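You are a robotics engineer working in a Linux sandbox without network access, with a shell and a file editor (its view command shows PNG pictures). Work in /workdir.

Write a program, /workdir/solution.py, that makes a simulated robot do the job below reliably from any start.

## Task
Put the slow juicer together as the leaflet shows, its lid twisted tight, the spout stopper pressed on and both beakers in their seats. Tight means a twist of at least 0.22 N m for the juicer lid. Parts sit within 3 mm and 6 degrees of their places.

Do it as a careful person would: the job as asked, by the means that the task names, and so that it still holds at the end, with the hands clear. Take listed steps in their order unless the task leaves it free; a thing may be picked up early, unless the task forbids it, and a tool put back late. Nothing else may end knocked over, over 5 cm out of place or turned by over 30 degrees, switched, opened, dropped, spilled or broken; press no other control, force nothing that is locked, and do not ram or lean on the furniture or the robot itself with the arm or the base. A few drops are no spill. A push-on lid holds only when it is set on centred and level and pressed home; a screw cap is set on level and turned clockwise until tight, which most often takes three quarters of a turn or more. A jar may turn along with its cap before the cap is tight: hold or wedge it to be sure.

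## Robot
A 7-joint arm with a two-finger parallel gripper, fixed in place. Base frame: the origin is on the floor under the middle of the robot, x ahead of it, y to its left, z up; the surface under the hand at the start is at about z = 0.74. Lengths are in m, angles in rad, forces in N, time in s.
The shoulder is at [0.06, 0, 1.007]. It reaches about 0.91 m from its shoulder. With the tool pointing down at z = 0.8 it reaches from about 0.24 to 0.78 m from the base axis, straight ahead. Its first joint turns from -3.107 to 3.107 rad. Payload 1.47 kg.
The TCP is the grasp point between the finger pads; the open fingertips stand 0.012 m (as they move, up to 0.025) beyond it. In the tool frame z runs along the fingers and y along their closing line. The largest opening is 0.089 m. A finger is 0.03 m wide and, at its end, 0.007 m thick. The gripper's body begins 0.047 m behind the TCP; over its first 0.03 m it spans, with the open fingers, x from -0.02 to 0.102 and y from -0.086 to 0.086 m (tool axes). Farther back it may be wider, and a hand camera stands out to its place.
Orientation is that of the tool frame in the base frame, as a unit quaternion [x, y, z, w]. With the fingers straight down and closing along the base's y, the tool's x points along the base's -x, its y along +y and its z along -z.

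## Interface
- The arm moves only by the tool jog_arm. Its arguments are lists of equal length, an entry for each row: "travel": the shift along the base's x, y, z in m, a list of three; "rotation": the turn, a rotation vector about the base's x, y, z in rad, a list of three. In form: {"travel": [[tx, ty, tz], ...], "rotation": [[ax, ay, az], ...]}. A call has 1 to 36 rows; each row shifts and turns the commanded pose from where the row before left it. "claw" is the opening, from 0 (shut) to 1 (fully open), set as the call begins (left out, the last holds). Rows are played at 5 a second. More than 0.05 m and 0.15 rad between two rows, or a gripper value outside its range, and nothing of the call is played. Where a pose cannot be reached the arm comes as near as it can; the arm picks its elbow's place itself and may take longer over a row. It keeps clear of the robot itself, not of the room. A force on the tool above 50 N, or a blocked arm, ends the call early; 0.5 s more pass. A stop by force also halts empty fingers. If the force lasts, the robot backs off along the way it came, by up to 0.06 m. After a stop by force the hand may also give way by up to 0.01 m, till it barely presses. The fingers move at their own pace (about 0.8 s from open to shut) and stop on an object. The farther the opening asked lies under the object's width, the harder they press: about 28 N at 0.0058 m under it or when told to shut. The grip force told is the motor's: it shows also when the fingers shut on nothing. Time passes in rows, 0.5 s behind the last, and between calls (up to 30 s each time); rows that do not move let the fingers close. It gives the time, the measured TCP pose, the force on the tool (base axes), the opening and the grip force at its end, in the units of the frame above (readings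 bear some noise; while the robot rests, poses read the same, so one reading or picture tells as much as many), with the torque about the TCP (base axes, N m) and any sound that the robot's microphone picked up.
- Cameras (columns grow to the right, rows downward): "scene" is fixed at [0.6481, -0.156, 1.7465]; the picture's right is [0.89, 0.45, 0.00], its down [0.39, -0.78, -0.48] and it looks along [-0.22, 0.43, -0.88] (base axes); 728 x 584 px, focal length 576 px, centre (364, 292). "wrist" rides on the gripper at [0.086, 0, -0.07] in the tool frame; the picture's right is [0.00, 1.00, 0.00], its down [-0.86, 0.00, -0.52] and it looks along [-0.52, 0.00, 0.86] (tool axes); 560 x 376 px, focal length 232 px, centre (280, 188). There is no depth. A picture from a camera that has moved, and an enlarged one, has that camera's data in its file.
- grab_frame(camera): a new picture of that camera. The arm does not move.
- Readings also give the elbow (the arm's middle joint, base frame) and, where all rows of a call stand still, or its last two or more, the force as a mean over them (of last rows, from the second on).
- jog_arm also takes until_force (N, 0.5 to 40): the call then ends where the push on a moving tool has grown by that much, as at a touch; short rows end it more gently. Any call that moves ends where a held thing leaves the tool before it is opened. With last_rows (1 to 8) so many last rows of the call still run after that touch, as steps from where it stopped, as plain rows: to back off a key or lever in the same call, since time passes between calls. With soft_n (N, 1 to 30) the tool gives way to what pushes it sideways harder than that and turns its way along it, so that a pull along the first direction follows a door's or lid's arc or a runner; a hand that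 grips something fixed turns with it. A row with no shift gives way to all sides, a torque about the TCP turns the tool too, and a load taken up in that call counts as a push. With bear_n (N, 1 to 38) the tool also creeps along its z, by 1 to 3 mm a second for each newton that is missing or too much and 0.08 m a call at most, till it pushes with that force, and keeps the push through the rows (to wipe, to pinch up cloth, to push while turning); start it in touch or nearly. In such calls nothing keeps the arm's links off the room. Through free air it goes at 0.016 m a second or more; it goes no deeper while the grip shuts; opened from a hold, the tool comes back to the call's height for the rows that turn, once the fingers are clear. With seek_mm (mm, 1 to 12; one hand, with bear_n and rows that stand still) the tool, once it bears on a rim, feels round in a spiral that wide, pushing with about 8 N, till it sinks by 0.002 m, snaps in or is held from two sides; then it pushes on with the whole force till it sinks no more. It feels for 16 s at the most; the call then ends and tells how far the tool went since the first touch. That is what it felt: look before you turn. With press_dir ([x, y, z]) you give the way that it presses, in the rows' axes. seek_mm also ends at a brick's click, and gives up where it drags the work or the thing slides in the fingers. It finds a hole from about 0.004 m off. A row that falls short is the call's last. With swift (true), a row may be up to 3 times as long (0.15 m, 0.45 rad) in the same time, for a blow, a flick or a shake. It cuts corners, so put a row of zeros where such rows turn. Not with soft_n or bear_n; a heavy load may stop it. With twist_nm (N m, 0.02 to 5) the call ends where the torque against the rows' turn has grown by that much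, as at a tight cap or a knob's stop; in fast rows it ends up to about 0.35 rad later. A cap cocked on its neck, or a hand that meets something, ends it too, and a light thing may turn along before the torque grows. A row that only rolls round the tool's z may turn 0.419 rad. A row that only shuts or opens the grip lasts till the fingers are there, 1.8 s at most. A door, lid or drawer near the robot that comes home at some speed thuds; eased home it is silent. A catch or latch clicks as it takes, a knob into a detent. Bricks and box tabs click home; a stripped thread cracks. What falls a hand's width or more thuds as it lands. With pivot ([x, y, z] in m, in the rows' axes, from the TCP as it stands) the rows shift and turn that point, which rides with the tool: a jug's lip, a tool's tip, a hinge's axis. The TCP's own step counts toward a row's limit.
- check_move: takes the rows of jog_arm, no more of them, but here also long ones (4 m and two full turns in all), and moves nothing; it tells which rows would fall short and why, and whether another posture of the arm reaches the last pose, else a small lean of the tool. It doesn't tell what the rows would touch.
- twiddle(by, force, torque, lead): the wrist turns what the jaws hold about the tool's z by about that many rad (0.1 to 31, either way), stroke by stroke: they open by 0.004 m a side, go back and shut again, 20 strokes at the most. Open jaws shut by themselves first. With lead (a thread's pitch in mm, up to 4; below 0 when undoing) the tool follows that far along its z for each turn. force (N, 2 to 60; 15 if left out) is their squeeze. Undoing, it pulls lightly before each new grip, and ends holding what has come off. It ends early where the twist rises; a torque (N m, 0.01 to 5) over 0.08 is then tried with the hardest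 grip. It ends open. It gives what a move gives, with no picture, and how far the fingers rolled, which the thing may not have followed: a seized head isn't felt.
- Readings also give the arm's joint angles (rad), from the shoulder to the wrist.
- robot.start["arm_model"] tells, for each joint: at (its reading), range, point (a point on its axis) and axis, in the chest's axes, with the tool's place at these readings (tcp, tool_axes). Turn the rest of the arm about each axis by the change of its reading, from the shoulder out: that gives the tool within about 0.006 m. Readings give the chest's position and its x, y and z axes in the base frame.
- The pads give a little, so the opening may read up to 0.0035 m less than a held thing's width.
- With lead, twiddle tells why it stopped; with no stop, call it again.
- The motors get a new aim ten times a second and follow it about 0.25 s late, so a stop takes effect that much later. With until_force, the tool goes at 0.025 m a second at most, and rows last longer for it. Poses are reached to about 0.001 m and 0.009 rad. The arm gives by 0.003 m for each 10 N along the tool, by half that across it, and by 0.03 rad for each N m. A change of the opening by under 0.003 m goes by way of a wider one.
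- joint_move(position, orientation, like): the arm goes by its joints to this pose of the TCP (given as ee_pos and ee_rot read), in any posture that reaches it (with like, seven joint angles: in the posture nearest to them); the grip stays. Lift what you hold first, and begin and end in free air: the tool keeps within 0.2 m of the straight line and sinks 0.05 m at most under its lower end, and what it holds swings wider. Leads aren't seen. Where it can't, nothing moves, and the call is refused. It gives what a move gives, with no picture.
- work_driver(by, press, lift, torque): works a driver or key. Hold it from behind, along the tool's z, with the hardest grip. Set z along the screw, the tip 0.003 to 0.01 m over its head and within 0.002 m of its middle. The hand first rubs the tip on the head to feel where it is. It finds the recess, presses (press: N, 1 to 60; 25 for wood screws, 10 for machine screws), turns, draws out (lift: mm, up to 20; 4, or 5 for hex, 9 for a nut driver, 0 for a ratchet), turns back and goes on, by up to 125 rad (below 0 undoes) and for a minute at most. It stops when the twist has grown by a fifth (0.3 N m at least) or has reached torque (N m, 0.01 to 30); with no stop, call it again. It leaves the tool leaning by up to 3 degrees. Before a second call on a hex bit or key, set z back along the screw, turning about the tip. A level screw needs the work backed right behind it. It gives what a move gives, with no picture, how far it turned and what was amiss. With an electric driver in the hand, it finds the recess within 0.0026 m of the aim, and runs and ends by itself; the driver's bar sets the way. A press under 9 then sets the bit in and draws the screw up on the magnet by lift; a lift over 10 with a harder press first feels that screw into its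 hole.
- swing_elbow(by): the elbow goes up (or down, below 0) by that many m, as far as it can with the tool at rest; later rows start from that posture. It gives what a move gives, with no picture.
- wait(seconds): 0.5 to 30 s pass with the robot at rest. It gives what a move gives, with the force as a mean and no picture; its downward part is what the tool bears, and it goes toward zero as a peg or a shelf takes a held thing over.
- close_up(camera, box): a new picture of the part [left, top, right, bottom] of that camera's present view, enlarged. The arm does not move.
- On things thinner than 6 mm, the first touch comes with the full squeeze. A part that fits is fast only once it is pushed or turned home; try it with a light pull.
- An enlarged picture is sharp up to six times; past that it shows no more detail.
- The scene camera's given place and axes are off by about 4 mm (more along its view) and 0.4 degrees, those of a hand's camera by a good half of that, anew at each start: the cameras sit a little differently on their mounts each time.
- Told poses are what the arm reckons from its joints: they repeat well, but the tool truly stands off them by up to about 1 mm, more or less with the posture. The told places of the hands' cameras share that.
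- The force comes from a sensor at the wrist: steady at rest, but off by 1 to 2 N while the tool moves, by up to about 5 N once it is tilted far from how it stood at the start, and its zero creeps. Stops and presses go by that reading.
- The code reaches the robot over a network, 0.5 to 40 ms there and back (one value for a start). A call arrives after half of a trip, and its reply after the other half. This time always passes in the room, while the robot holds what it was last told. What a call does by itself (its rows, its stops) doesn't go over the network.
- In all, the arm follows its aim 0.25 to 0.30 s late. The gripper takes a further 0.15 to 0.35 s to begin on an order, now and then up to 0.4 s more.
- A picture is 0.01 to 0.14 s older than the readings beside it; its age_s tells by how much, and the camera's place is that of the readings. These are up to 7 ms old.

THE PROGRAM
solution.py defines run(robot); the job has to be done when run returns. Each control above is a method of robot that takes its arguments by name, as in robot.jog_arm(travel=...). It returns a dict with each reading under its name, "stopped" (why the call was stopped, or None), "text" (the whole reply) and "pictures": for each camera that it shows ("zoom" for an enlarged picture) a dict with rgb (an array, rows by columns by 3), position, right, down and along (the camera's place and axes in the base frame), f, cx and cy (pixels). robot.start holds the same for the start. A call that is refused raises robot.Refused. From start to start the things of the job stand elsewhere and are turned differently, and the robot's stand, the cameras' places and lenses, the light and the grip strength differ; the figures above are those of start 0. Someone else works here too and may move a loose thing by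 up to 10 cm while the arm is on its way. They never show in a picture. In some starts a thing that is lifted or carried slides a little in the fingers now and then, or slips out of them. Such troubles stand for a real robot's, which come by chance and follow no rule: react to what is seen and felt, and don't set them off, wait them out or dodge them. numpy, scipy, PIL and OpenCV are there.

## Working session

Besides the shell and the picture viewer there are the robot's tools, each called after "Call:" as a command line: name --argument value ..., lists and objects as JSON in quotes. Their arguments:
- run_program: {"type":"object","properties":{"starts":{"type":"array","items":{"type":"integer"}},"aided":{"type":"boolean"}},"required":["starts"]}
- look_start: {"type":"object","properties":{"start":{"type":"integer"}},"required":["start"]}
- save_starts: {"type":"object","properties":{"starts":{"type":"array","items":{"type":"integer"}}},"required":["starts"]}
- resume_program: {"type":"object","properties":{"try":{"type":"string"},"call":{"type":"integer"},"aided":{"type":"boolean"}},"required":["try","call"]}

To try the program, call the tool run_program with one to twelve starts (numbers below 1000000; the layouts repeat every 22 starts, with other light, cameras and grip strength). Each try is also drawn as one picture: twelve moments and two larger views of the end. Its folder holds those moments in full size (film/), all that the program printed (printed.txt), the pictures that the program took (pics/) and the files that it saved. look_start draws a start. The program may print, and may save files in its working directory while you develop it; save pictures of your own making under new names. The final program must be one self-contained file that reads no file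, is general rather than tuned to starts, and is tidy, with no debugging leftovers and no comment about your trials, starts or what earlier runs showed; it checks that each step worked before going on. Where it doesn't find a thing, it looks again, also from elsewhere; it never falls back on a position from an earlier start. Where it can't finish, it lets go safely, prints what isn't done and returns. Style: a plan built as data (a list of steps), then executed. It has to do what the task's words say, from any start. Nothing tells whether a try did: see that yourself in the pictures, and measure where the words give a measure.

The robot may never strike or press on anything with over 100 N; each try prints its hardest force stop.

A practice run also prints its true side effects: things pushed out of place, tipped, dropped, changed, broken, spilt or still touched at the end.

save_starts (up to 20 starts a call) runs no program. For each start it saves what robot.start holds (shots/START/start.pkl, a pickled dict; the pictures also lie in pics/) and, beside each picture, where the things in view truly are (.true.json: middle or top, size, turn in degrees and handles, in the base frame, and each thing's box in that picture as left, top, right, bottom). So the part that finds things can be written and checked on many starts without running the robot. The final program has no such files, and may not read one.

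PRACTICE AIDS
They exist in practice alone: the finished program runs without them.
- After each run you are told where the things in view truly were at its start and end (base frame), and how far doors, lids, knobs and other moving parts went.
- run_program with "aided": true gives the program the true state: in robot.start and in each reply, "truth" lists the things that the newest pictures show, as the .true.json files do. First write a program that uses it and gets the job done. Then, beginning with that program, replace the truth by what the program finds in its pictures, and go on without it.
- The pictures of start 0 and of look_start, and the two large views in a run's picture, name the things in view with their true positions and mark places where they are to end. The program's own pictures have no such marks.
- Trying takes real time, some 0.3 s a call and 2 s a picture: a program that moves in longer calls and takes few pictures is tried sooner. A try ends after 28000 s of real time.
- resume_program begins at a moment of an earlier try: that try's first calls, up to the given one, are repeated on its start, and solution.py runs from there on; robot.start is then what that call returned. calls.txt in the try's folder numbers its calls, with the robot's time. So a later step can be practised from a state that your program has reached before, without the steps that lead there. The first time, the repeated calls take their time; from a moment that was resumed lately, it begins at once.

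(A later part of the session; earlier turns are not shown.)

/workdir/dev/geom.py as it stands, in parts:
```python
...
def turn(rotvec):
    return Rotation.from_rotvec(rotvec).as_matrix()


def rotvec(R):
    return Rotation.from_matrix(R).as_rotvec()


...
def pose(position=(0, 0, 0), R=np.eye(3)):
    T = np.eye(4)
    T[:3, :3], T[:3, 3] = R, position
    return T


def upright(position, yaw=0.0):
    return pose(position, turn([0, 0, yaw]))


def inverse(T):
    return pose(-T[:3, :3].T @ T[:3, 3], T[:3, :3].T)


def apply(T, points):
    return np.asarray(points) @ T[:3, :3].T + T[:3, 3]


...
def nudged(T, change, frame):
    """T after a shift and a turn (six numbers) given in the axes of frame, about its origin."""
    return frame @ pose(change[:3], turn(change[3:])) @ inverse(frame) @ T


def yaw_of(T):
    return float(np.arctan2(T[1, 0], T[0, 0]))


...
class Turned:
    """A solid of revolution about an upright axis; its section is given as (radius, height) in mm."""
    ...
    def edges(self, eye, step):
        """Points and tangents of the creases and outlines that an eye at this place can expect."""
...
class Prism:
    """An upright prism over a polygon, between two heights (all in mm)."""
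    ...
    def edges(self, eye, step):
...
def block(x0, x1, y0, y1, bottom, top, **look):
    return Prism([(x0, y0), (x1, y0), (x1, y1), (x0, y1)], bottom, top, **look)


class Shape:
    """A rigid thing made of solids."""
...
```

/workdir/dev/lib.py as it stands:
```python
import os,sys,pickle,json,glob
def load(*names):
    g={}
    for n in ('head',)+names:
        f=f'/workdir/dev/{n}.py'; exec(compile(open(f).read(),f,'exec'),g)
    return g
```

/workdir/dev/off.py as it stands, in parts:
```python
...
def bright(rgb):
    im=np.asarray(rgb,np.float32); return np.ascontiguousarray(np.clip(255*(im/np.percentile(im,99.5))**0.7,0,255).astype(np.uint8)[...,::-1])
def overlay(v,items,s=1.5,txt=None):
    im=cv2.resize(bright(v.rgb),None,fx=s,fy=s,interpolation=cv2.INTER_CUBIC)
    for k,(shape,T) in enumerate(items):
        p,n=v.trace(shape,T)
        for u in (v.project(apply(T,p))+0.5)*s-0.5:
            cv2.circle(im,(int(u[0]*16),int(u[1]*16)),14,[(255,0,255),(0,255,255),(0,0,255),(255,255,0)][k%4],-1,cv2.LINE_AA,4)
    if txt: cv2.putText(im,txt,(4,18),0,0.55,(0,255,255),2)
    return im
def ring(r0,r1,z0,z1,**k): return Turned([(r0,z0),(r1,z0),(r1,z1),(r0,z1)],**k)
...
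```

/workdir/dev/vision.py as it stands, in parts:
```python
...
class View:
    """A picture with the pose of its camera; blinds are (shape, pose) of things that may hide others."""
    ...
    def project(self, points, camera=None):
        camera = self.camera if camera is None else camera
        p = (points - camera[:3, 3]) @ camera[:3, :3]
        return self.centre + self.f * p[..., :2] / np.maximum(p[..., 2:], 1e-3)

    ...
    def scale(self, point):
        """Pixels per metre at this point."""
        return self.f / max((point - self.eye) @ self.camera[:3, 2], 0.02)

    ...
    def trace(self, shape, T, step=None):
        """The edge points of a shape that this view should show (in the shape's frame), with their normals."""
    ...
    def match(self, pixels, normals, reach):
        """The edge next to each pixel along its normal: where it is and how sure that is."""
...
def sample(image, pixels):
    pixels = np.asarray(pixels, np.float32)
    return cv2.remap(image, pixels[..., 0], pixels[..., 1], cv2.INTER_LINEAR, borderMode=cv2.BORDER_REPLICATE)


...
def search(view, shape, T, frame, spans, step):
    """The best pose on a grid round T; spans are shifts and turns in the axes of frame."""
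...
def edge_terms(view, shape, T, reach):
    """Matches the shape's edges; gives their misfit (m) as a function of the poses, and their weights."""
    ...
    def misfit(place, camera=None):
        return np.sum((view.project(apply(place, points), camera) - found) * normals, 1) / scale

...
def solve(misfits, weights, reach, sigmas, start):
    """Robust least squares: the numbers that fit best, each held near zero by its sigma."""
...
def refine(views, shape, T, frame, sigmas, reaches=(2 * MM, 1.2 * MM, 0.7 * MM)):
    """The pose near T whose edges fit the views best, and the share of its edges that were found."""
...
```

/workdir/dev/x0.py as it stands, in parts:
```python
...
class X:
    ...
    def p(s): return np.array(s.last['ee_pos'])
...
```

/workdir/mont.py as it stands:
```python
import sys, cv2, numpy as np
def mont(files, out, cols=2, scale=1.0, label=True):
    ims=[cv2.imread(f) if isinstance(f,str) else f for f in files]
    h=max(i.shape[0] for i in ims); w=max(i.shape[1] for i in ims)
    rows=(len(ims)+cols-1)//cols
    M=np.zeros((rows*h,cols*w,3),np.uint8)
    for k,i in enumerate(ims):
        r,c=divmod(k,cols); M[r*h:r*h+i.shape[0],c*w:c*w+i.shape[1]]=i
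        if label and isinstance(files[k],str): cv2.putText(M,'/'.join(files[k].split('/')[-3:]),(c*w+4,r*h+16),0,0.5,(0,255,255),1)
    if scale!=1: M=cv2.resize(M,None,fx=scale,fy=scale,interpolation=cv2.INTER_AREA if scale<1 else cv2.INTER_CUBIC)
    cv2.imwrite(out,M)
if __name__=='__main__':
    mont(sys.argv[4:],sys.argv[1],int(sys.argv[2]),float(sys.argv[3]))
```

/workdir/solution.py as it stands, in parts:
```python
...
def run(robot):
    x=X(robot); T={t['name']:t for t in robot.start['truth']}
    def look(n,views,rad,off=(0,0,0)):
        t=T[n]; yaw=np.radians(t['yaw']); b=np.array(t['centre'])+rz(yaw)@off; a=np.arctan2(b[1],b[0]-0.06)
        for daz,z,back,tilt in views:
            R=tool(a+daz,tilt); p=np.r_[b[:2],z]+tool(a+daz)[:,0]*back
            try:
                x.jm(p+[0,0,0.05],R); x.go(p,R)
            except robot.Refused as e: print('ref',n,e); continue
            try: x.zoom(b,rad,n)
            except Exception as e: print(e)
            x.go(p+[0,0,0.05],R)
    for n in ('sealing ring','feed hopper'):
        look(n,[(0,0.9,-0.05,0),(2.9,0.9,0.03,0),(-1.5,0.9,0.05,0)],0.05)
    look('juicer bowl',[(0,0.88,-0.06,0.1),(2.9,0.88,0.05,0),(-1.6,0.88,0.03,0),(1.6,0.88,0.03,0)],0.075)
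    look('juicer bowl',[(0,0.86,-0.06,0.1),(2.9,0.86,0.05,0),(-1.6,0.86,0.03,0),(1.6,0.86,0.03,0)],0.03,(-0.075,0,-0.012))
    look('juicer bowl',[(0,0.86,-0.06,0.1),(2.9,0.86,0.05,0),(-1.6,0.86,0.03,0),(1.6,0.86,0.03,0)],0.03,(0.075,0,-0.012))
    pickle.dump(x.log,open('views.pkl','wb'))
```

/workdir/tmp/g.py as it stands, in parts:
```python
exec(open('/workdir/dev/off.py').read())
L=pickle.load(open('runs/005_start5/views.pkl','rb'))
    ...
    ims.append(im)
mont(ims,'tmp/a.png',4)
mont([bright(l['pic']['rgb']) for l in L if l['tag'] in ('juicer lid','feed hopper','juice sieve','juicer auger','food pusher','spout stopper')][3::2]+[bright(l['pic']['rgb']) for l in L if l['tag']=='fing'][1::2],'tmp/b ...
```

```bash
cd /workdir
cat > tmp/bw.py <<'EOF'
exec(open('/workdir/dev/off.py').read())
L=pickle.load(open('runs/006_start11/views.pkl','rb'))
print([(i,l['tag'][:6]) for i,l in enumerate(L)])
V=[View(l['pic']) for l in L]
def disc(r,z): return Shape(Turned([(0,z-0.01),(r-0.5,z-0.01),(r,z),(0,z)],clear=False))
idx=lambda t:[i for i,l in enumerate(L) if l['tag']==t]
items={
 'ring':(Shape(ring(10.5,16,0,12)),[0.346,0.201],idx('sealing ring')),
 'hop':(Shape(disc(45,40).solids[0],ring(15.8,16,17.4,17.5)),[0.066,0.527],idx('feed hopper')),
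 'bowl':(Shape(ring(52.9,53,54.9,55),ring(7,9.6,4,19)),[0.324,0.596],idx('juicer bowl')[:4]),
}
x=np.zeros(6+3*len(items))
sig=np.r_[[.003]*3,[.004]*3,[.01,.01,.0003]*len(items)]
C=lambda x: pose(x[:3],turn(x[3:6]))
def P(x,j,xy): return upright(np.r_[xy,0.74]+x[6+3*j:9+3*j])
first=True
for reach in (3,3,2,1.2,0.7,0.5):
    terms=[]
    for j,(k,(s,xy,ix)) in enumerate(items.items()):
        for i in ix:
            V[i].camera=V[i].told@C(x); T=P(x,j,xy)
            if first: T=search(V[i],s,T,T,[.01,.01,0,0,0,0],.001)
            terms.append((j,xy,i,edge_terms(V[i],s,T,(1 if first else reach)*MM)))
    f=lambda x: np.concatenate([t[0](P(x,j,xy),V[i].told@C(x)) for j,xy,i,t in terms])
    x=solve(f,np.concatenate([t[3][1] for t in terms]),(30 if first else reach)*MM,sig,x); first=False
print(x*1e3, np.median(np.abs(f(x)))*1e3)
pickle.dump((C(x),P(x,2,[0.324,0.596])),open('tmp/corr6.pkl','wb'))
mont([bright(V[i].rgb) for i in idx('juicer bowl')[:12]],'tmp/a.png',4,0.85)
EOF
python3 tmp/bw.py
```

```text
[(0, 'sealin'), (1, 'sealin'), (2, 'feed h'), (3, 'feed h'), (4, 'feed h'), (5, 'juicer'), (6, 'juicer'), (7, 'juicer'), (8, 'juicer'), (9, 'juicer'), (10, 'juicer'), (11, 'juicer'), (12, 'juicer'), (13, 'juicer'), (14, 'juicer'), (15, 'juicer'), (16, 'juicer')]
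[ 2.94  1.98 -5.49  0.84  4.6  -2.31 -0.02 -0.11 -0.    0.37 -0.22 -0.03 -0.47  1.65 -0.03] 0.17397445208337414
```

View /workdir/tmp/a.png

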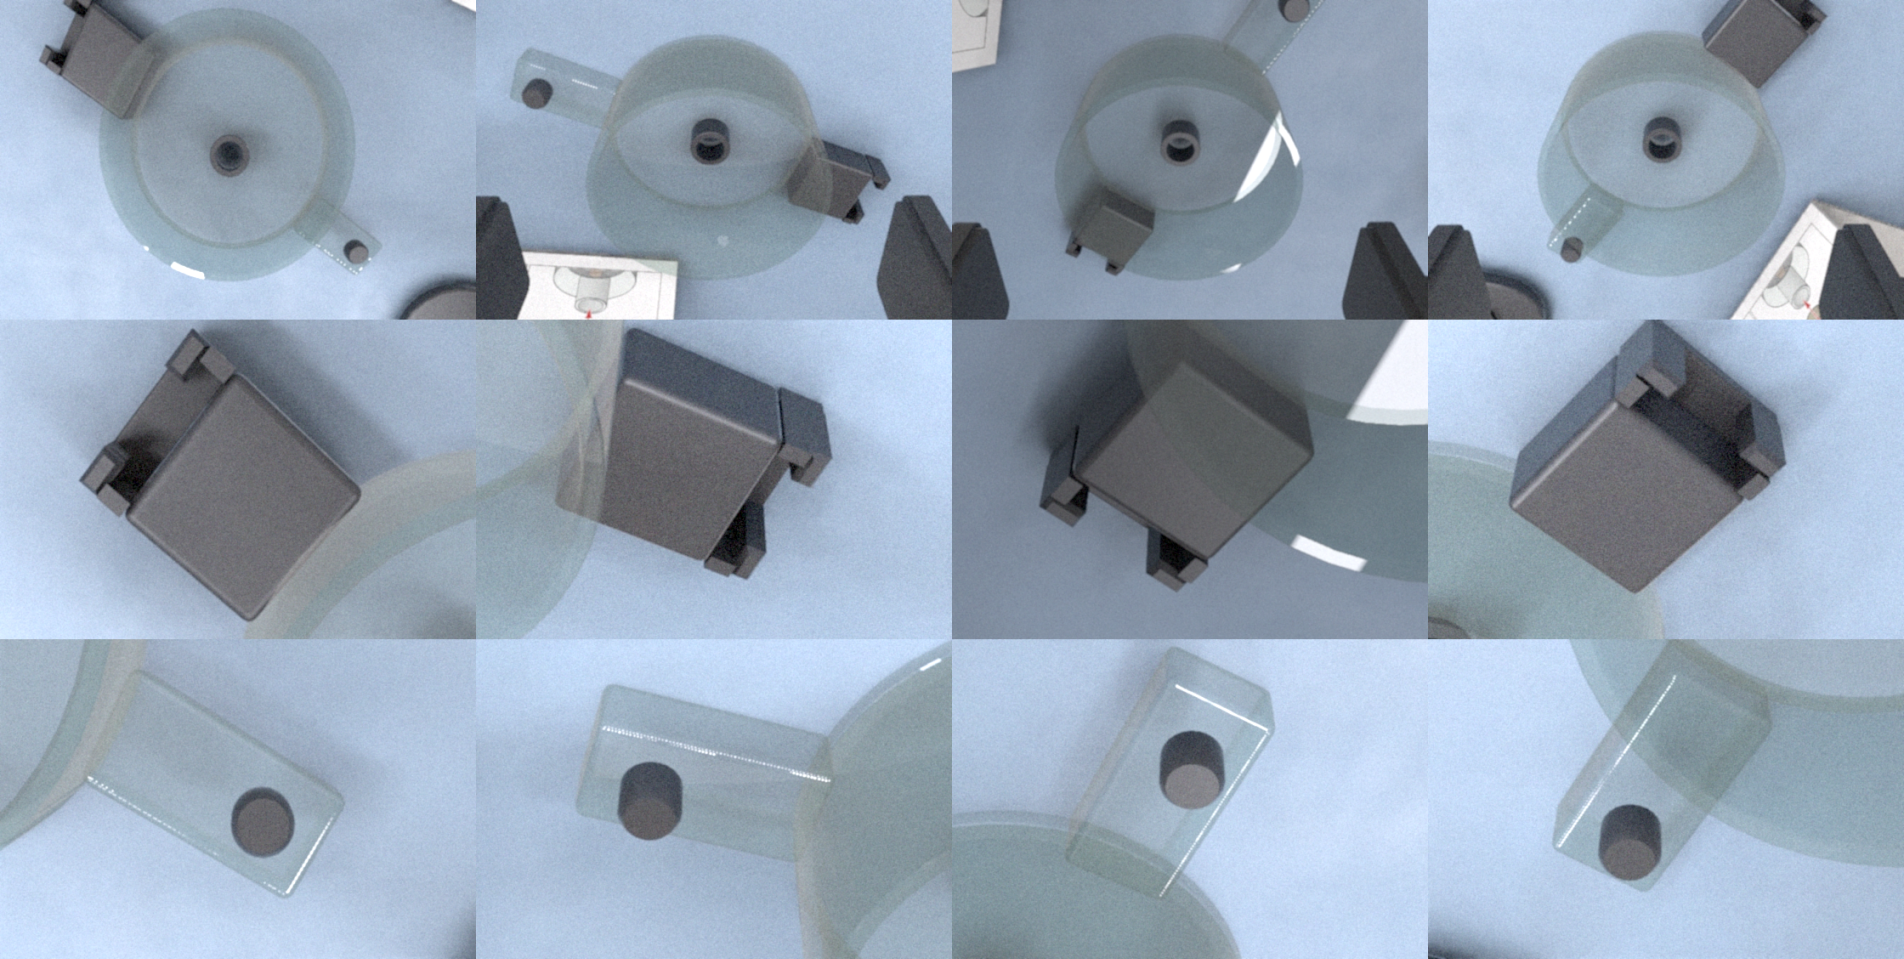

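```bash
cd /workdir; cat >> dev/off.py <<'EOF'
def ortho(v,T,z,x0,x1,y0,y1,k,grid=10):
    a,b=np.meshgrid(np.arange(x0,x1,1/k),np.arange(y1,y0,-1/k))
    im=bright(sample(v.rgb,v.project(apply(T,np.stack([a,b,0*a+z],-1)*MM))))
    for g in range(-300,300,grid):
        if x0<=g<x1: im[::4,int((g-x0)*k)]=(0,255,255 if g%50==0 else 0)
        if y0<g<=y1: im[int((y1-g)*k),::4]=(0,255,255 if g%50==0 else 0)
    return im
EOF
cat > tmp/o.py <<'EOF'
exec(open('/workdir/dev/off.py').read())
L=pickle.load(open('runs/004_start1/views.pkl','rb')); C=pickle.load(open('tmp/corr4.pkl','rb'))
V=[View(l['pic'],C) for l in L[:6]]
T=upright([0.44445,0.39557,0.74],np.radians(-40))
a=[ortho(V[i],T,10,-160,160,-70,70,3) for i in (5,4)]
b=[ortho(V[i],T,124,-70,70,-70,70,3) for i in (5,4)]
L=pickle.load(open('runs/006_start11/views.pkl','rb')); C,T=pickle.load(open('tmp/corr6.pkl','rb'))
T=T@upright([0,0,0],np.radians(-60))
c=[ortho(View(L[i]['pic'],C),T,20,-100,-47,-21,21,10,5) for i in (9,12)]
cv2.imwrite('tmp/a.png',np.hstack([np.vstack(a),np.vstack(b),np.vstack(c)]))
EOF
python3 tmp/o.py
```

```text
(no output)
```

View /workdir/tmp/a.png

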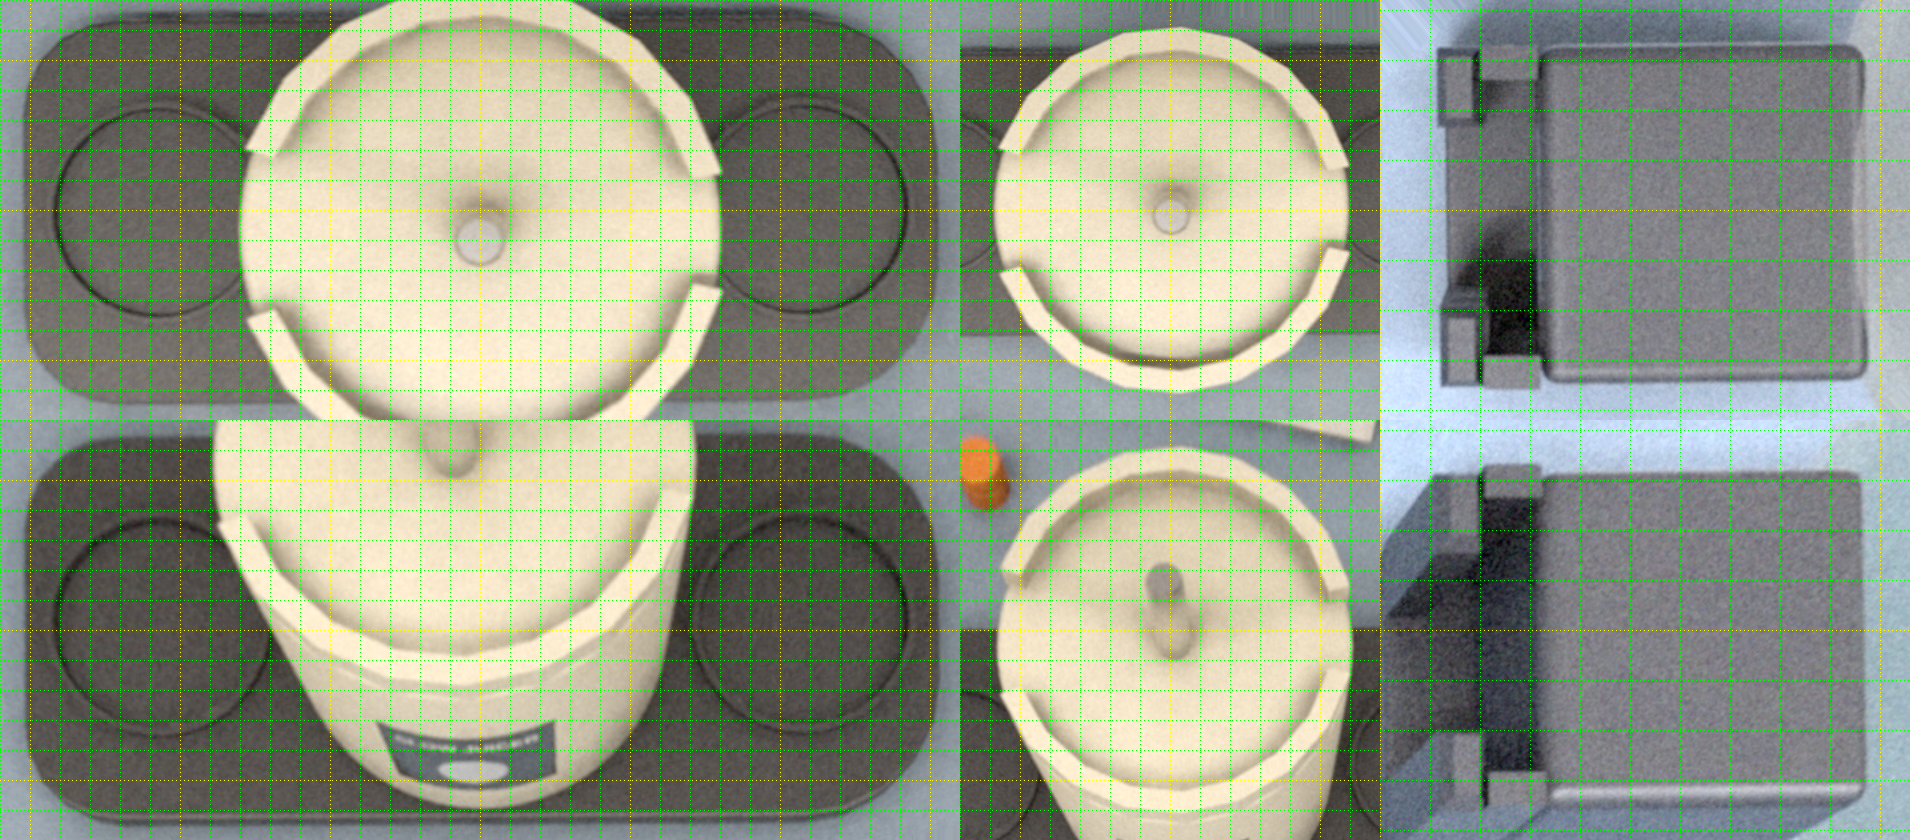

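```bash
cd /workdir; cat > tmp/sf.py <<'EOF'
exec(open('/workdir/dev/off.py').read())
def arc(r,a,b,n,c=(0,0)): return [(c[0]+r*np.cos(t),c[1]+r*np.sin(t)) for t in np.radians(np.linspace(a,b,n+1))]
def base(p):
    plate=arc(p['c1'],0,90,3,(152-p['c1'],64-p['c1']))+arc(p['c2'],90,180,4,(-152+p['c2'],64-p['c2']))
    plate+= [(x,-y) for x,y in plate[::-1]]
    col=arc(p['ro'],p['a0'],p['a1'],8)+arc(p['ri'],p['a1'],p['a0'],8)
    return Shape(Prism(plate,0,p['t']),Turned([(0,p['t']),(p['r0'],p['t']),(p['r1'],p['h']),(0,p['h'])]),
      Turned([(0,p['h']),(p['sp'],p['h']),(p['sp'],151),(0,151)]),
      Prism(col,p['h'],p['ch']),Prism([(x,-y) for x,y in col[::-1]],p['h'],p['ch']),
      ring(p['si'],p['so'],p['t'],p['sh'],x=p['sx']),ring(p['si'],p['so'],p['t'],p['sh'],x=-p['sx']))
def bowl(p):
    S=[Turned([(0,0),(p['r0'],0),(53,55),(p['ri'],55),(p['ri0'],p['fl']),(0,p['fl'])],clear=True),ring(p['hi'],p['ho'],p['fl'],p['hh']),
       block(p['ox'],p['ox1'],-p['ow'],p['ow'],0,p['oh']), block(p['sx0'],p['sx'],-p['sw'],p['sw'],0,p['sh'],clear=True),
       Turned([(0,p['sh']),(p['nr'],p['sh']),(p['nr'],p['nh']-1.5),(p['nr']-1.2,p['nh']),(0,p['nh'])],x=p['nx'])]
    for s in (1,-1):
        S+=[block(p['lx1'],p['ox'],*sorted((s*p['ry'],s*p['rw'])),0,p['rh']),block(p['lx'],p['lx1'],*sorted((s*p['ly'],s*p['rw'])),0,p['rh'])]
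    return Shape(*S)
M={
 'base':(base,dict(c1=38,c2=30,ro=61,ri=53.7,a0=13.5,a1=160.5,t=10,r0=60,r1=60,h=115,sp=5,ch=124,si=34,so=37,sh=14,sx=106.5)),
 'bowl':(bowl,dict(r0=52.5,ri=50,ri0=49.5,fl=4,hi=7,ho=9.6,hh=19,ox=-83.5,ox1=-51.5,ow=16.5,oh=20,sx0=50,sx=98,sw=11.5,sh=14,nr=5.5,nh=24,nx=87,lx=-93,lx1=-89.8,ry=13.8,rw=17,ly=9,rh=22)),
 'jb':(lambda p:Shape(Turned([(0,0),(p['r0'],0),(36,80),(p['ri'],80),(p['ri0'],p['f']),(0,p['f'])],clear=True)),dict(r0=32,ri=33.5,ri0=29.5,f=3.5)),
 'pb':(lambda p:Shape(Turned([(0,0),(p['r0'],0),(36,80),(p['ri'],80),(29.5,3),(0,3)])),dict(r0=32,ri=33.5)),
 'sieve':(lambda p:Shape(Turned([(0,0),(20,0),(27,p['z0']),(38,p['z0']),(38,p['z1']),(p['ro'],p['z1']),(p['ro'],31),(p['ri'],31),(p['ri'],p['z2']),(p['rb'],p['zb']),(0,p['zb'])])),dict(z0=19,z1=22.5,ro=28,ri=25.2,z2=21,rb=18,zb=2)),
 'cage':(lambda p:Shape(ring(p['ti'],p['to'],p['tz'],66),ring(p['bi'],p['bo'],0,p['bz'])),dict(ti=43,to=47,tz=57,bi=37.5,bo=47,bz=4)),
 'bas':(lambda p:Shape(Turned([(17,0),(p['r0'],0),(p['r1'],p['z1']),(41,82),(p['ri'],82),(p['r1']-3,p['z1']),(p['r0']-3,4),(17,4)])),dict(r0=30,r1=39.5,z1=62,ri=37.7)),
 'aug':(lambda p:Shape(Turned([(0,0),(17,0),(p['r1'],p['z1']),(p['k'],p['z2']),(p['k'],82.5),(p['k']-1.5,84),(0,84)])),dict(r1=22,z1=58.5,z2=67,k=8.5)),
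 'hop':(lambda p:Shape(Turned([(20,0),(p['n'],0),(p['n'],14),(45,40),(p['ri'],40),(p['l'],p['lz']),(p['h'],p['lz']),(p['h'],p['hz']),(20,p['hz'])])),dict(n=24,ri=42,l=21.5,lz=17.5,h=15.8,hz=14)),
 'push':(lambda p:Shape(Turned([(0,0),(p['r0']-1.5,0),(p['r0'],1.5),(p['r0'],p['z0']),(19,p['z0']),(19,p['z1']),(p['k'],p['z1']),(p['k'],84),(p['k']-2,86),(0,86)])),dict(r0=14.5,z0=45,z1=48.5,k=11)),
 'stop':(lambda p:Shape(Turned([(0,0),(p['r'],0),(p['r'],p['z']),(p['r']-1.3,20),(0,20)])),dict(r=10.5,z=18.7)),
 'ring':(lambda p:Shape(ring(p['ri'],p['ro'],0,p['z'])),dict(ri=10.5,ro=16,z=12)),
 'lid':(lambda p:Shape(Turned([(54,0),(57,0),(57,p['sk']),(p['r'],p['sk']),(p['r'],p['z']),(p['co'],p['z']),(p['co'],100),(p['ci'],100),(p['ci'],p['z']-3),(p['r']-3,p['z']-3),(p['r']-3,p['sk']),(54,p['sk']-.1)],clear=True)),dict(sk=9,r=53.5,z=62,co=19,ci=16)),
}
L4=pickle.load(open('runs/004_start1/views.pkl','rb')); C4=pickle.load(open('tmp/corr4.pkl','rb'))
L6=pickle.load(open('runs/006_start11/views.pkl','rb')); C6,Tb=pickle.load(open('tmp/corr6.pkl','rb'))
def g4(a,n=4): return [View(l['pic'],C4) for l in L4[a:a+n]]
def U(x,y,a=0): return upright([x+.0005,y+.0007,0.74],np.radians(a))
D={'base':[(g4(0,6),U(.444,.395,-40))],'bowl':[([View(l['pic'],C6) for l in L6[5:]],Tb@upright([0,0,0],np.radians(-60))),(g4(18),U(.248,.619,-51))],
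 'jb':[(g4(6),U(.143,.738))],'pb':[(g4(10),U(.518,.111))],'sieve':[(g4(14),U(.26,.358))],'ring':[(g4(26),U(.678,.315))],'cage':[(g4(30),U(.783,.26))],'bas':[(g4(34),U(.6,.203))],
 'aug':[(g4(38),U(.562,.002))],'hop':[(g4(42),U(.063,.597))],'push':[(g4(46),U(.798,.097))],'stop':[(g4(50),U(.457,.56))],'lid':[(g4(54),U(.164,.477))]}
def raw(s,eye,step):
    return s.edges(eye,step)[0]
ims=[]
for k in sys.argv[1:]:
    build,p0=M[k]; p=dict(p0); names=list(p); data=[list(d) for d in D[k]]
    for reach in (2,1.5,1.2,1,.7,.7,.5):
        s=build(p); alt=[[build({**p,n:p[n]+d}) for d in (.02,-.02)] for n in names]
        J=[];R=[];W=[]
        for j,(vs,T) in enumerate(data):
            for v in vs:
                eye=apply(inverse(T),v.eye); step=1.5*MM; allp=raw(s,eye,step); pts,nn=v.trace(s,T,step)
                from scipy.spatial import cKDTree
                sc=v.scale(apply(T,s.middle)); u=v.project(apply(T,pts)); found,sure=v.match(u,nn,max(reach*MM*sc,1.5))
                res=lambda P,TT=T: np.sum((v.project(apply(TT,P))-found)*nn,1)/sc*1e3
                r=res(pts); Jv=np.zeros((len(r),len(names)+3*len(data)))
                for i,(a,b) in enumerate(alt):
                    q=raw(a,eye,step); d,ix=cKDTree(q).query(pts); Jv[:,i]=np.where(d<0.06*MM,res(q[ix])-r,0)/.02
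                for i,ax in enumerate((0,1,5)):
                    e=np.zeros(6); e[ax]=1e-5*(1 if ax<5 else 10); Jv[:,len(names)+3*j+i]=(res(pts,nudged(T,e,T))-r)/1e-2
                J.append(Jv);R.append(r);W.append(sure/(1+(r/(.35*reach))**2)**2)
        J,R,W=map(np.concatenate,(J,R,W)); H=J.T@(J*W[:,None]); d=-np.linalg.solve(H+np.eye(len(H))*1.0,J.T@(W*R))
        for i,n in enumerate(names): p[n]+=d[i]
        for j,dd in enumerate(data):
            e=np.zeros(6); e[[0,1,5]]=d[len(names)+3*j:len(names)+3*j+3]*[1e-3,1e-3,1e-2]; dd[1]=nudged(dd[1],e,dd[1])
    print(k,' '.join(f'{n}={p[n]:.1f}({H[i,i]:.0f})' for i,n in enumerate(names)),'med',np.median(np.abs(R)).round(2),[ (T[:2,3]*1e3,np.degrees(yaw_of(T)).round(1)) for _,T in data])
    vs,T=data[0]
    for i in {'base':(1,4),'bowl':(1,5,7,10)}.get(k,(2,)): ims.append(overlay(vs[i],[(build(p),T)],1.1))
mont(ims,'tmp/a.png',3)
EOF
python3 tmp/sf.py base bowl; cp tmp/a.png tmp/b.png; python3 tmp/sf.py jb pb sieve ring cage bas aug hop push stop lid
```

```text
base c1=41.6(4) c2=31.7(5) ro=61.2(720) ri=53.7(577) a0=13.7(40) a1=159.9(35) t=11.6(56) r0=60.7(117) r1=60.8(144) h=115.6(45) sp=5.4(69) ch=123.8(144) si=33.8(264) so=36.8(193) sh=12.7(41) sx=106.4(226) med 0.34 [(array([444.83, 395.47]), np.float64(-39.8))]
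bowl r0=52.6(310) ri=49.7(274) ri0=49.0(365) fl=5.5(62) hi=6.8(71) ho=9.7(189) hh=19.1(18) ox=-83.8(104) ox1=-51.7(93) ow=16.7(218) oh=19.7(37) sx0=50.0(29) sx=97.8(94) sw=11.4(204) sh=15.4(33) nr=5.7(82) nh=24.1(11) nx=86.4(45) lx=-93.6(51) lx1=-89.7(87) ry=13.7(26) rw=16.8(134) ly=9.3(70) rh=21.2(11) med 0.27 [(array([323.56, 597.61]), np.float64(-59.6)), (array([248.59, 619.55]), np.float64(-50.9))]
jb r0=31.7(144) ri=33.0(143) ri0=29.1(106) f=4.1(15) med 0.15 [(array([143.15, 738.99]), np.float64(0.0))]
pb r0=31.6(77) ri=32.9(351) med 0.14 [(array([518.53, 111.74]), np.float64(0.0))]
sieve z0=19.7(12) z1=21.1(40) ro=27.8(58) ri=26.2(145) z2=21.0(0) rb=18.4(3) zb=1.6(3) med 0.2 [(array([260.44, 358.87]), np.float64(0.0))]
ring ri=10.5(93) ro=16.0(236) z=12.2(24) med 0.12 [(array([678.53, 315.81]), np.float64(-0.0))]
cage ti=43.0(169) to=46.9(545) tz=55.0(31) bi=37.8(144) bo=47.0(217) bz=6.0(66) med 0.23 [(array([783.76, 260.43]), np.float64(-0.0))]
bas r0=29.6(109) r1=40.2(25) z1=62.3(1) ri=37.4(168) med 0.26 [(array([600.4 , 203.72]), np.float64(0.0))]
aug r1=22.3(118) z1=57.9(10) z2=66.4(1) k=8.5(54) med 0.32 [(array([562.65,   2.53]), np.float64(-0.0))]
hop n=24.1(0) ri=42.0(0) l=21.5(0) lz=17.6(25) h=15.7(211) hz=14.7(7) med 0.08 [(array([ 63.62, 597.74]), np.float64(-0.0))]
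push r0=14.4(71) z0=45.6(5) z1=47.8(16) k=10.9(146) med 0.18 [(array([798.42,  97.94]), np.float64(0.0))]
stop r=10.4(137) z=19.4(7) med 0.18 [(array([457.72, 560.07]), np.float64(0.0))]
lid sk=9.3(29) r=53.4(300) z=62.6(58) co=19.5(108) ci=15.9(73) med 0.39 [(array([164.21, 477.27]), np.float64(-0.0))]
```

View /workdir/tmp/b.png

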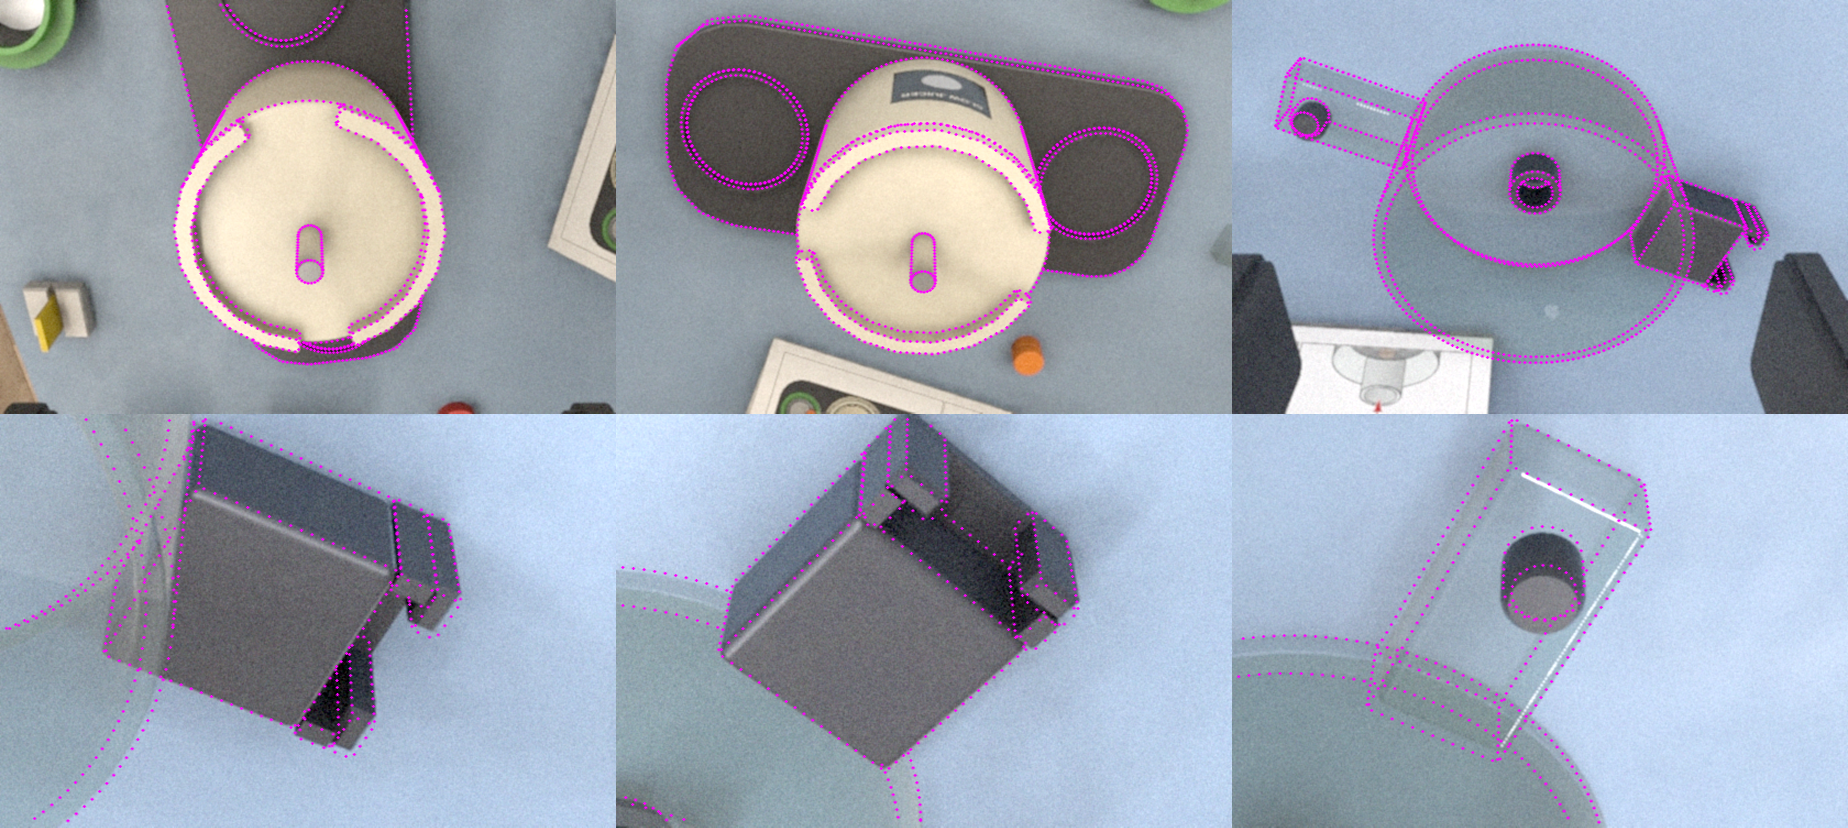

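View /workdir/tmp/a.png

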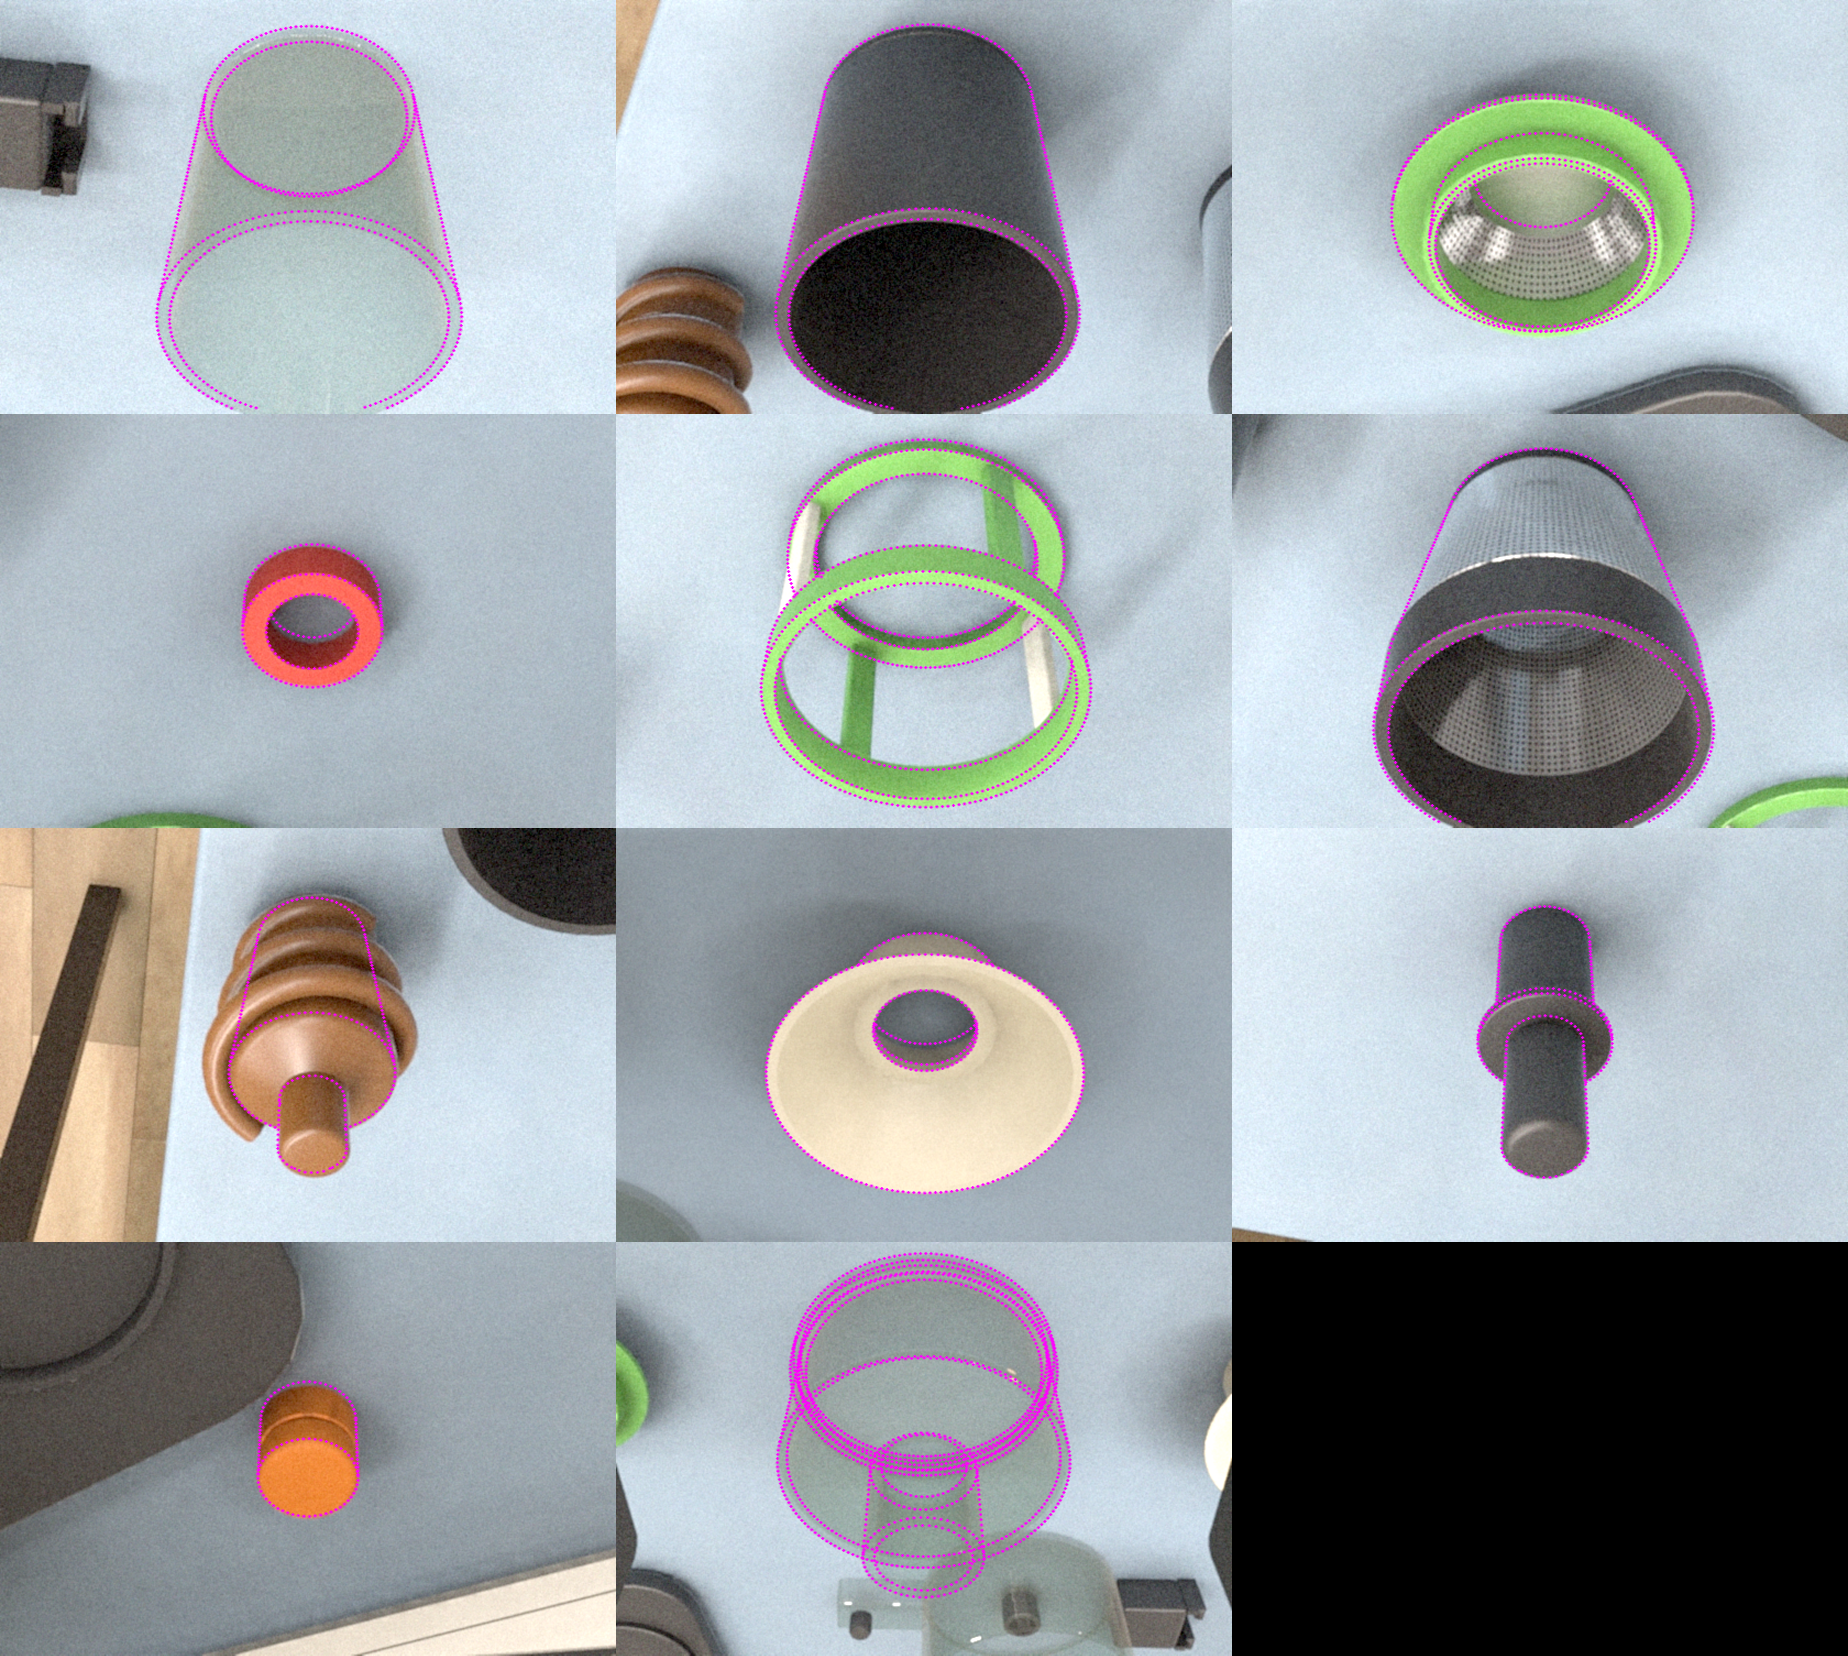

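```bash
cd /workdir; cat >> dev/vision.py <<'EOF'

def calibrate(sightings, places, correction):
    """Fits the camera's true place on its mount to sightings (view, shape, key, pose) of things on the table.

    Gives the correction of the camera's told pose, the poses of the things, and the median misfit.
    """
    keys = list(places)
    sigmas = np.r_[[4 * MM] * 3, [0.004] * 3, [20 * MM, 20 * MM, 0.5 * MM, 0, 0, 0.1] * len(keys)]
    x = np.r_[correction[:3, 3], rotvec(correction[:3, :3]), np.zeros(6 * len(keys))]

    def unpack(numbers):
        return (pose(numbers[:3], turn(numbers[3:6])),
                {k: nudged(places[k], numbers[6 + 6 * i:12 + 6 * i], places[k]) for i, k in enumerate(keys)})

    terms = [edge_terms(view, shape, T, 1.0 * MM) for view, shape, _, T in sightings]
    for reach in (30 * MM, 1.5 * MM, 1.0 * MM, 0.7 * MM):
        def misfits(numbers):
            fix, at = unpack(numbers)
            return np.concatenate([t[0](at[key], view.told @ fix) for t, (view, _, key, _) in zip(terms, sightings)])

        x = solve(misfits, np.concatenate([t[1] for t in terms]), reach, sigmas, x)
        correction, fitted = unpack(x)
        for view, *_ in sightings:
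            view.camera = view.told @ correction
        terms = [edge_terms(view, shape, fitted[key], min(reach, 1.5 * MM)) for view, shape, key, _ in sightings]
    return correction, fitted, float(np.median(np.abs(misfits(x))))

EOF
python3 - <<'EOF'
s=open('/workdir/tmp/sf.py').read()
s=s.replace("dict(z0=19,z1=22.5,ro=28,ri=25.2,z2=21,rb=18,zb=2)","dict(z0=19,z1=22.5,ro=30,ri=27,z2=21,rb=18,zb=2)")
s=s.replace("(p['nr'],p['nh']-1.5),(p['nr']-1.2,p['nh']),(0,p['nh'])]","(p['nr'],p['nh']),(0,p['nh'])]").replace("sh=14,nr=5.5,nh=24","sh=16,nr=5.5,nh=26").replace("rh=22))","rh=22.5))")
s=s.replace("Turned([(17,0),(p['r0'],0),(p['r1'],p['z1']),(41,82),(p['ri'],82),(p['r1']-3,p['z1']),(p['r0']-3,4),(17,4)])),dict(r0=30,r1=39.5,z1=62,ri=37.7)",
 "Turned([(17,0),(p['r0'],0),(p['r1'],p['z1']),(p['r2'],p['z1']),(p['r3'],82),(p['ri'],82),(p['ri2'],p['z1']),(p['ri2']-1,p['z1']),(p['r0']-3,4),(17,4)])),dict(r0=29.6,r1=38.5,r2=40,r3=41,z1=62,ri=37.5,ri2=37.5)")
s=s.replace("[(0,0),(17,0),(p['r1'],p['z1'])","[(0,0),(p['r0'],0),(p['r1'],p['z1'])").replace("dict(r1=22,z1=58.5","dict(r0=19,r1=22,z1=58.5")
s=s.replace("def raw(","""L5=pickle.load(open('runs/005_start5/views.pkl','rb'))
def cal(L,its):
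    S=[];P={}
    for k,T,ix in its:
        sh=M[k][0](M[k][1]); P[k]=T
        for i in ix:
            v=View(L[i]['pic']); T2=search(v,sh,T,T,[.012,.012,.006,0,0,0],.001); T2,q=refine([v],sh,T2,T2,[.01,.01,.01,0,0,0]); S.append((v,sh,k,T2))
    C,P,m=calibrate(S,P,np.eye(4)); print('cal',C[:3,3]*1e3,rotvec(C[:3,:3])*1e3,m*1e3); return C,P
C5,P5=cal(L5,[('ring',U(.543,.05),(0,1,2)),('hop',U(.069,.63),(3,4,5,10,11))])
C6,P6=cal(L6,[('ring',U(.346,.201),(0,1)),('hop',U(.066,.527),(2,3,4)),('bowl',D['bowl'][0][1],(5,6,7,8))])
D['bowl'][0]=([View(l['pic'],C6) for l in L6[5:]],P6['bowl'])
for k,a,xy in (('lid',8,(.122,.436)),('hop',10,(.069,.63)),('sieve',12,(.218,.332)),('aug',14,(.435,.051)),('push',16,(.405,.157)),('stop',18,(.294,.259))):
    vs=[View(l['pic'],C5) for l in L5[a:a+2]]; sh=M[k][0](M[k][1]); T=U(*xy); T=search(vs[0],sh,T,T,[.003,.003,0,0,0,0],.0005); D[k].append((vs,T))
def raw(""")
s=s.replace("vs,T=data[0]","vs,T=data[0 if k in('bowl','bas') else -1]").replace("'bowl':(1,5,7,10)}.get(k,(2,))","'bowl':(10,),'bas':(2,)}.get(k,(1,))").replace("T)],1.1))","T)],0.9))")
open('/workdir/tmp/sf.py','w').write(s)
EOF
python3 tmp/sf.py bowl sieve bas aug hop lid
```

```text
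cal [-1.77  1.77 -4.25] [-0.23  1.52  1.94] 0.13638849888051352
cal [ 3.1   2.4  -5.69] [ 2.68  3.91 -2.05] 0.26896901485065083
bowl r0=52.7(308) ri=49.7(255) ri0=49.1(352) fl=5.4(59) hi=6.8(67) ho=9.7(184) hh=19.0(17) ox=-83.8(81) ox1=-51.7(83) ow=16.6(204) oh=19.7(37) sx0=50.1(28) sx=97.8(106) sw=11.3(208) sh=15.8(31) nr=5.4(91) nh=26.1(8) nx=85.9(35) lx=-93.7(51) lx1=-89.8(89) ry=13.6(25) rw=16.8(97) ly=9.3(80) rh=21.1(13) med 0.28 [(array([323.59, 597.64]), np.float64(-59.5)), (array([248.59, 619.54]), np.float64(-51.0))]
sieve z0=19.4(17) z1=21.1(68) ro=29.4(366) ri=26.3(193) z2=21.1(0) rb=18.3(29) zb=1.5(6) med 0.19 [(array([260.48, 358.9 ]), np.float64(0.0)), (array([219.23, 332.08]), np.float64(-0.0))]
bas r0=29.6(90) r1=38.9(5) r2=40.6(144) r3=40.7(315) z1=63.0(70) ri=37.4(180) ri2=37.5(79) med 0.18 [(array([600.19, 203.66]), np.float64(0.0))]
aug r0=19.2(34) r1=22.2(146) z1=58.0(31) z2=66.5(4) k=8.6(68) med 0.34 [(array([562.67,   2.5 ]), np.float64(-0.0)), (array([434.89,  51.33]), np.float64(-0.0))]
hop n=24.2(64) ri=42.0(0) l=21.5(0) lz=17.4(39) h=15.7(246) hz=14.5(20) med 0.1 [(array([ 63.62, 597.76]), np.float64(-0.0)), (array([ 69.89, 629.31]), np.float64(-0.0))]
lid sk=8.5(71) r=53.5(594) z=62.3(141) co=19.5(156) ci=15.9(87) med 0.4 [(array([164.3 , 477.38]), np.float64(0.0)), (array([122.29, 435.8 ]), np.float64(-0.0))]
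```

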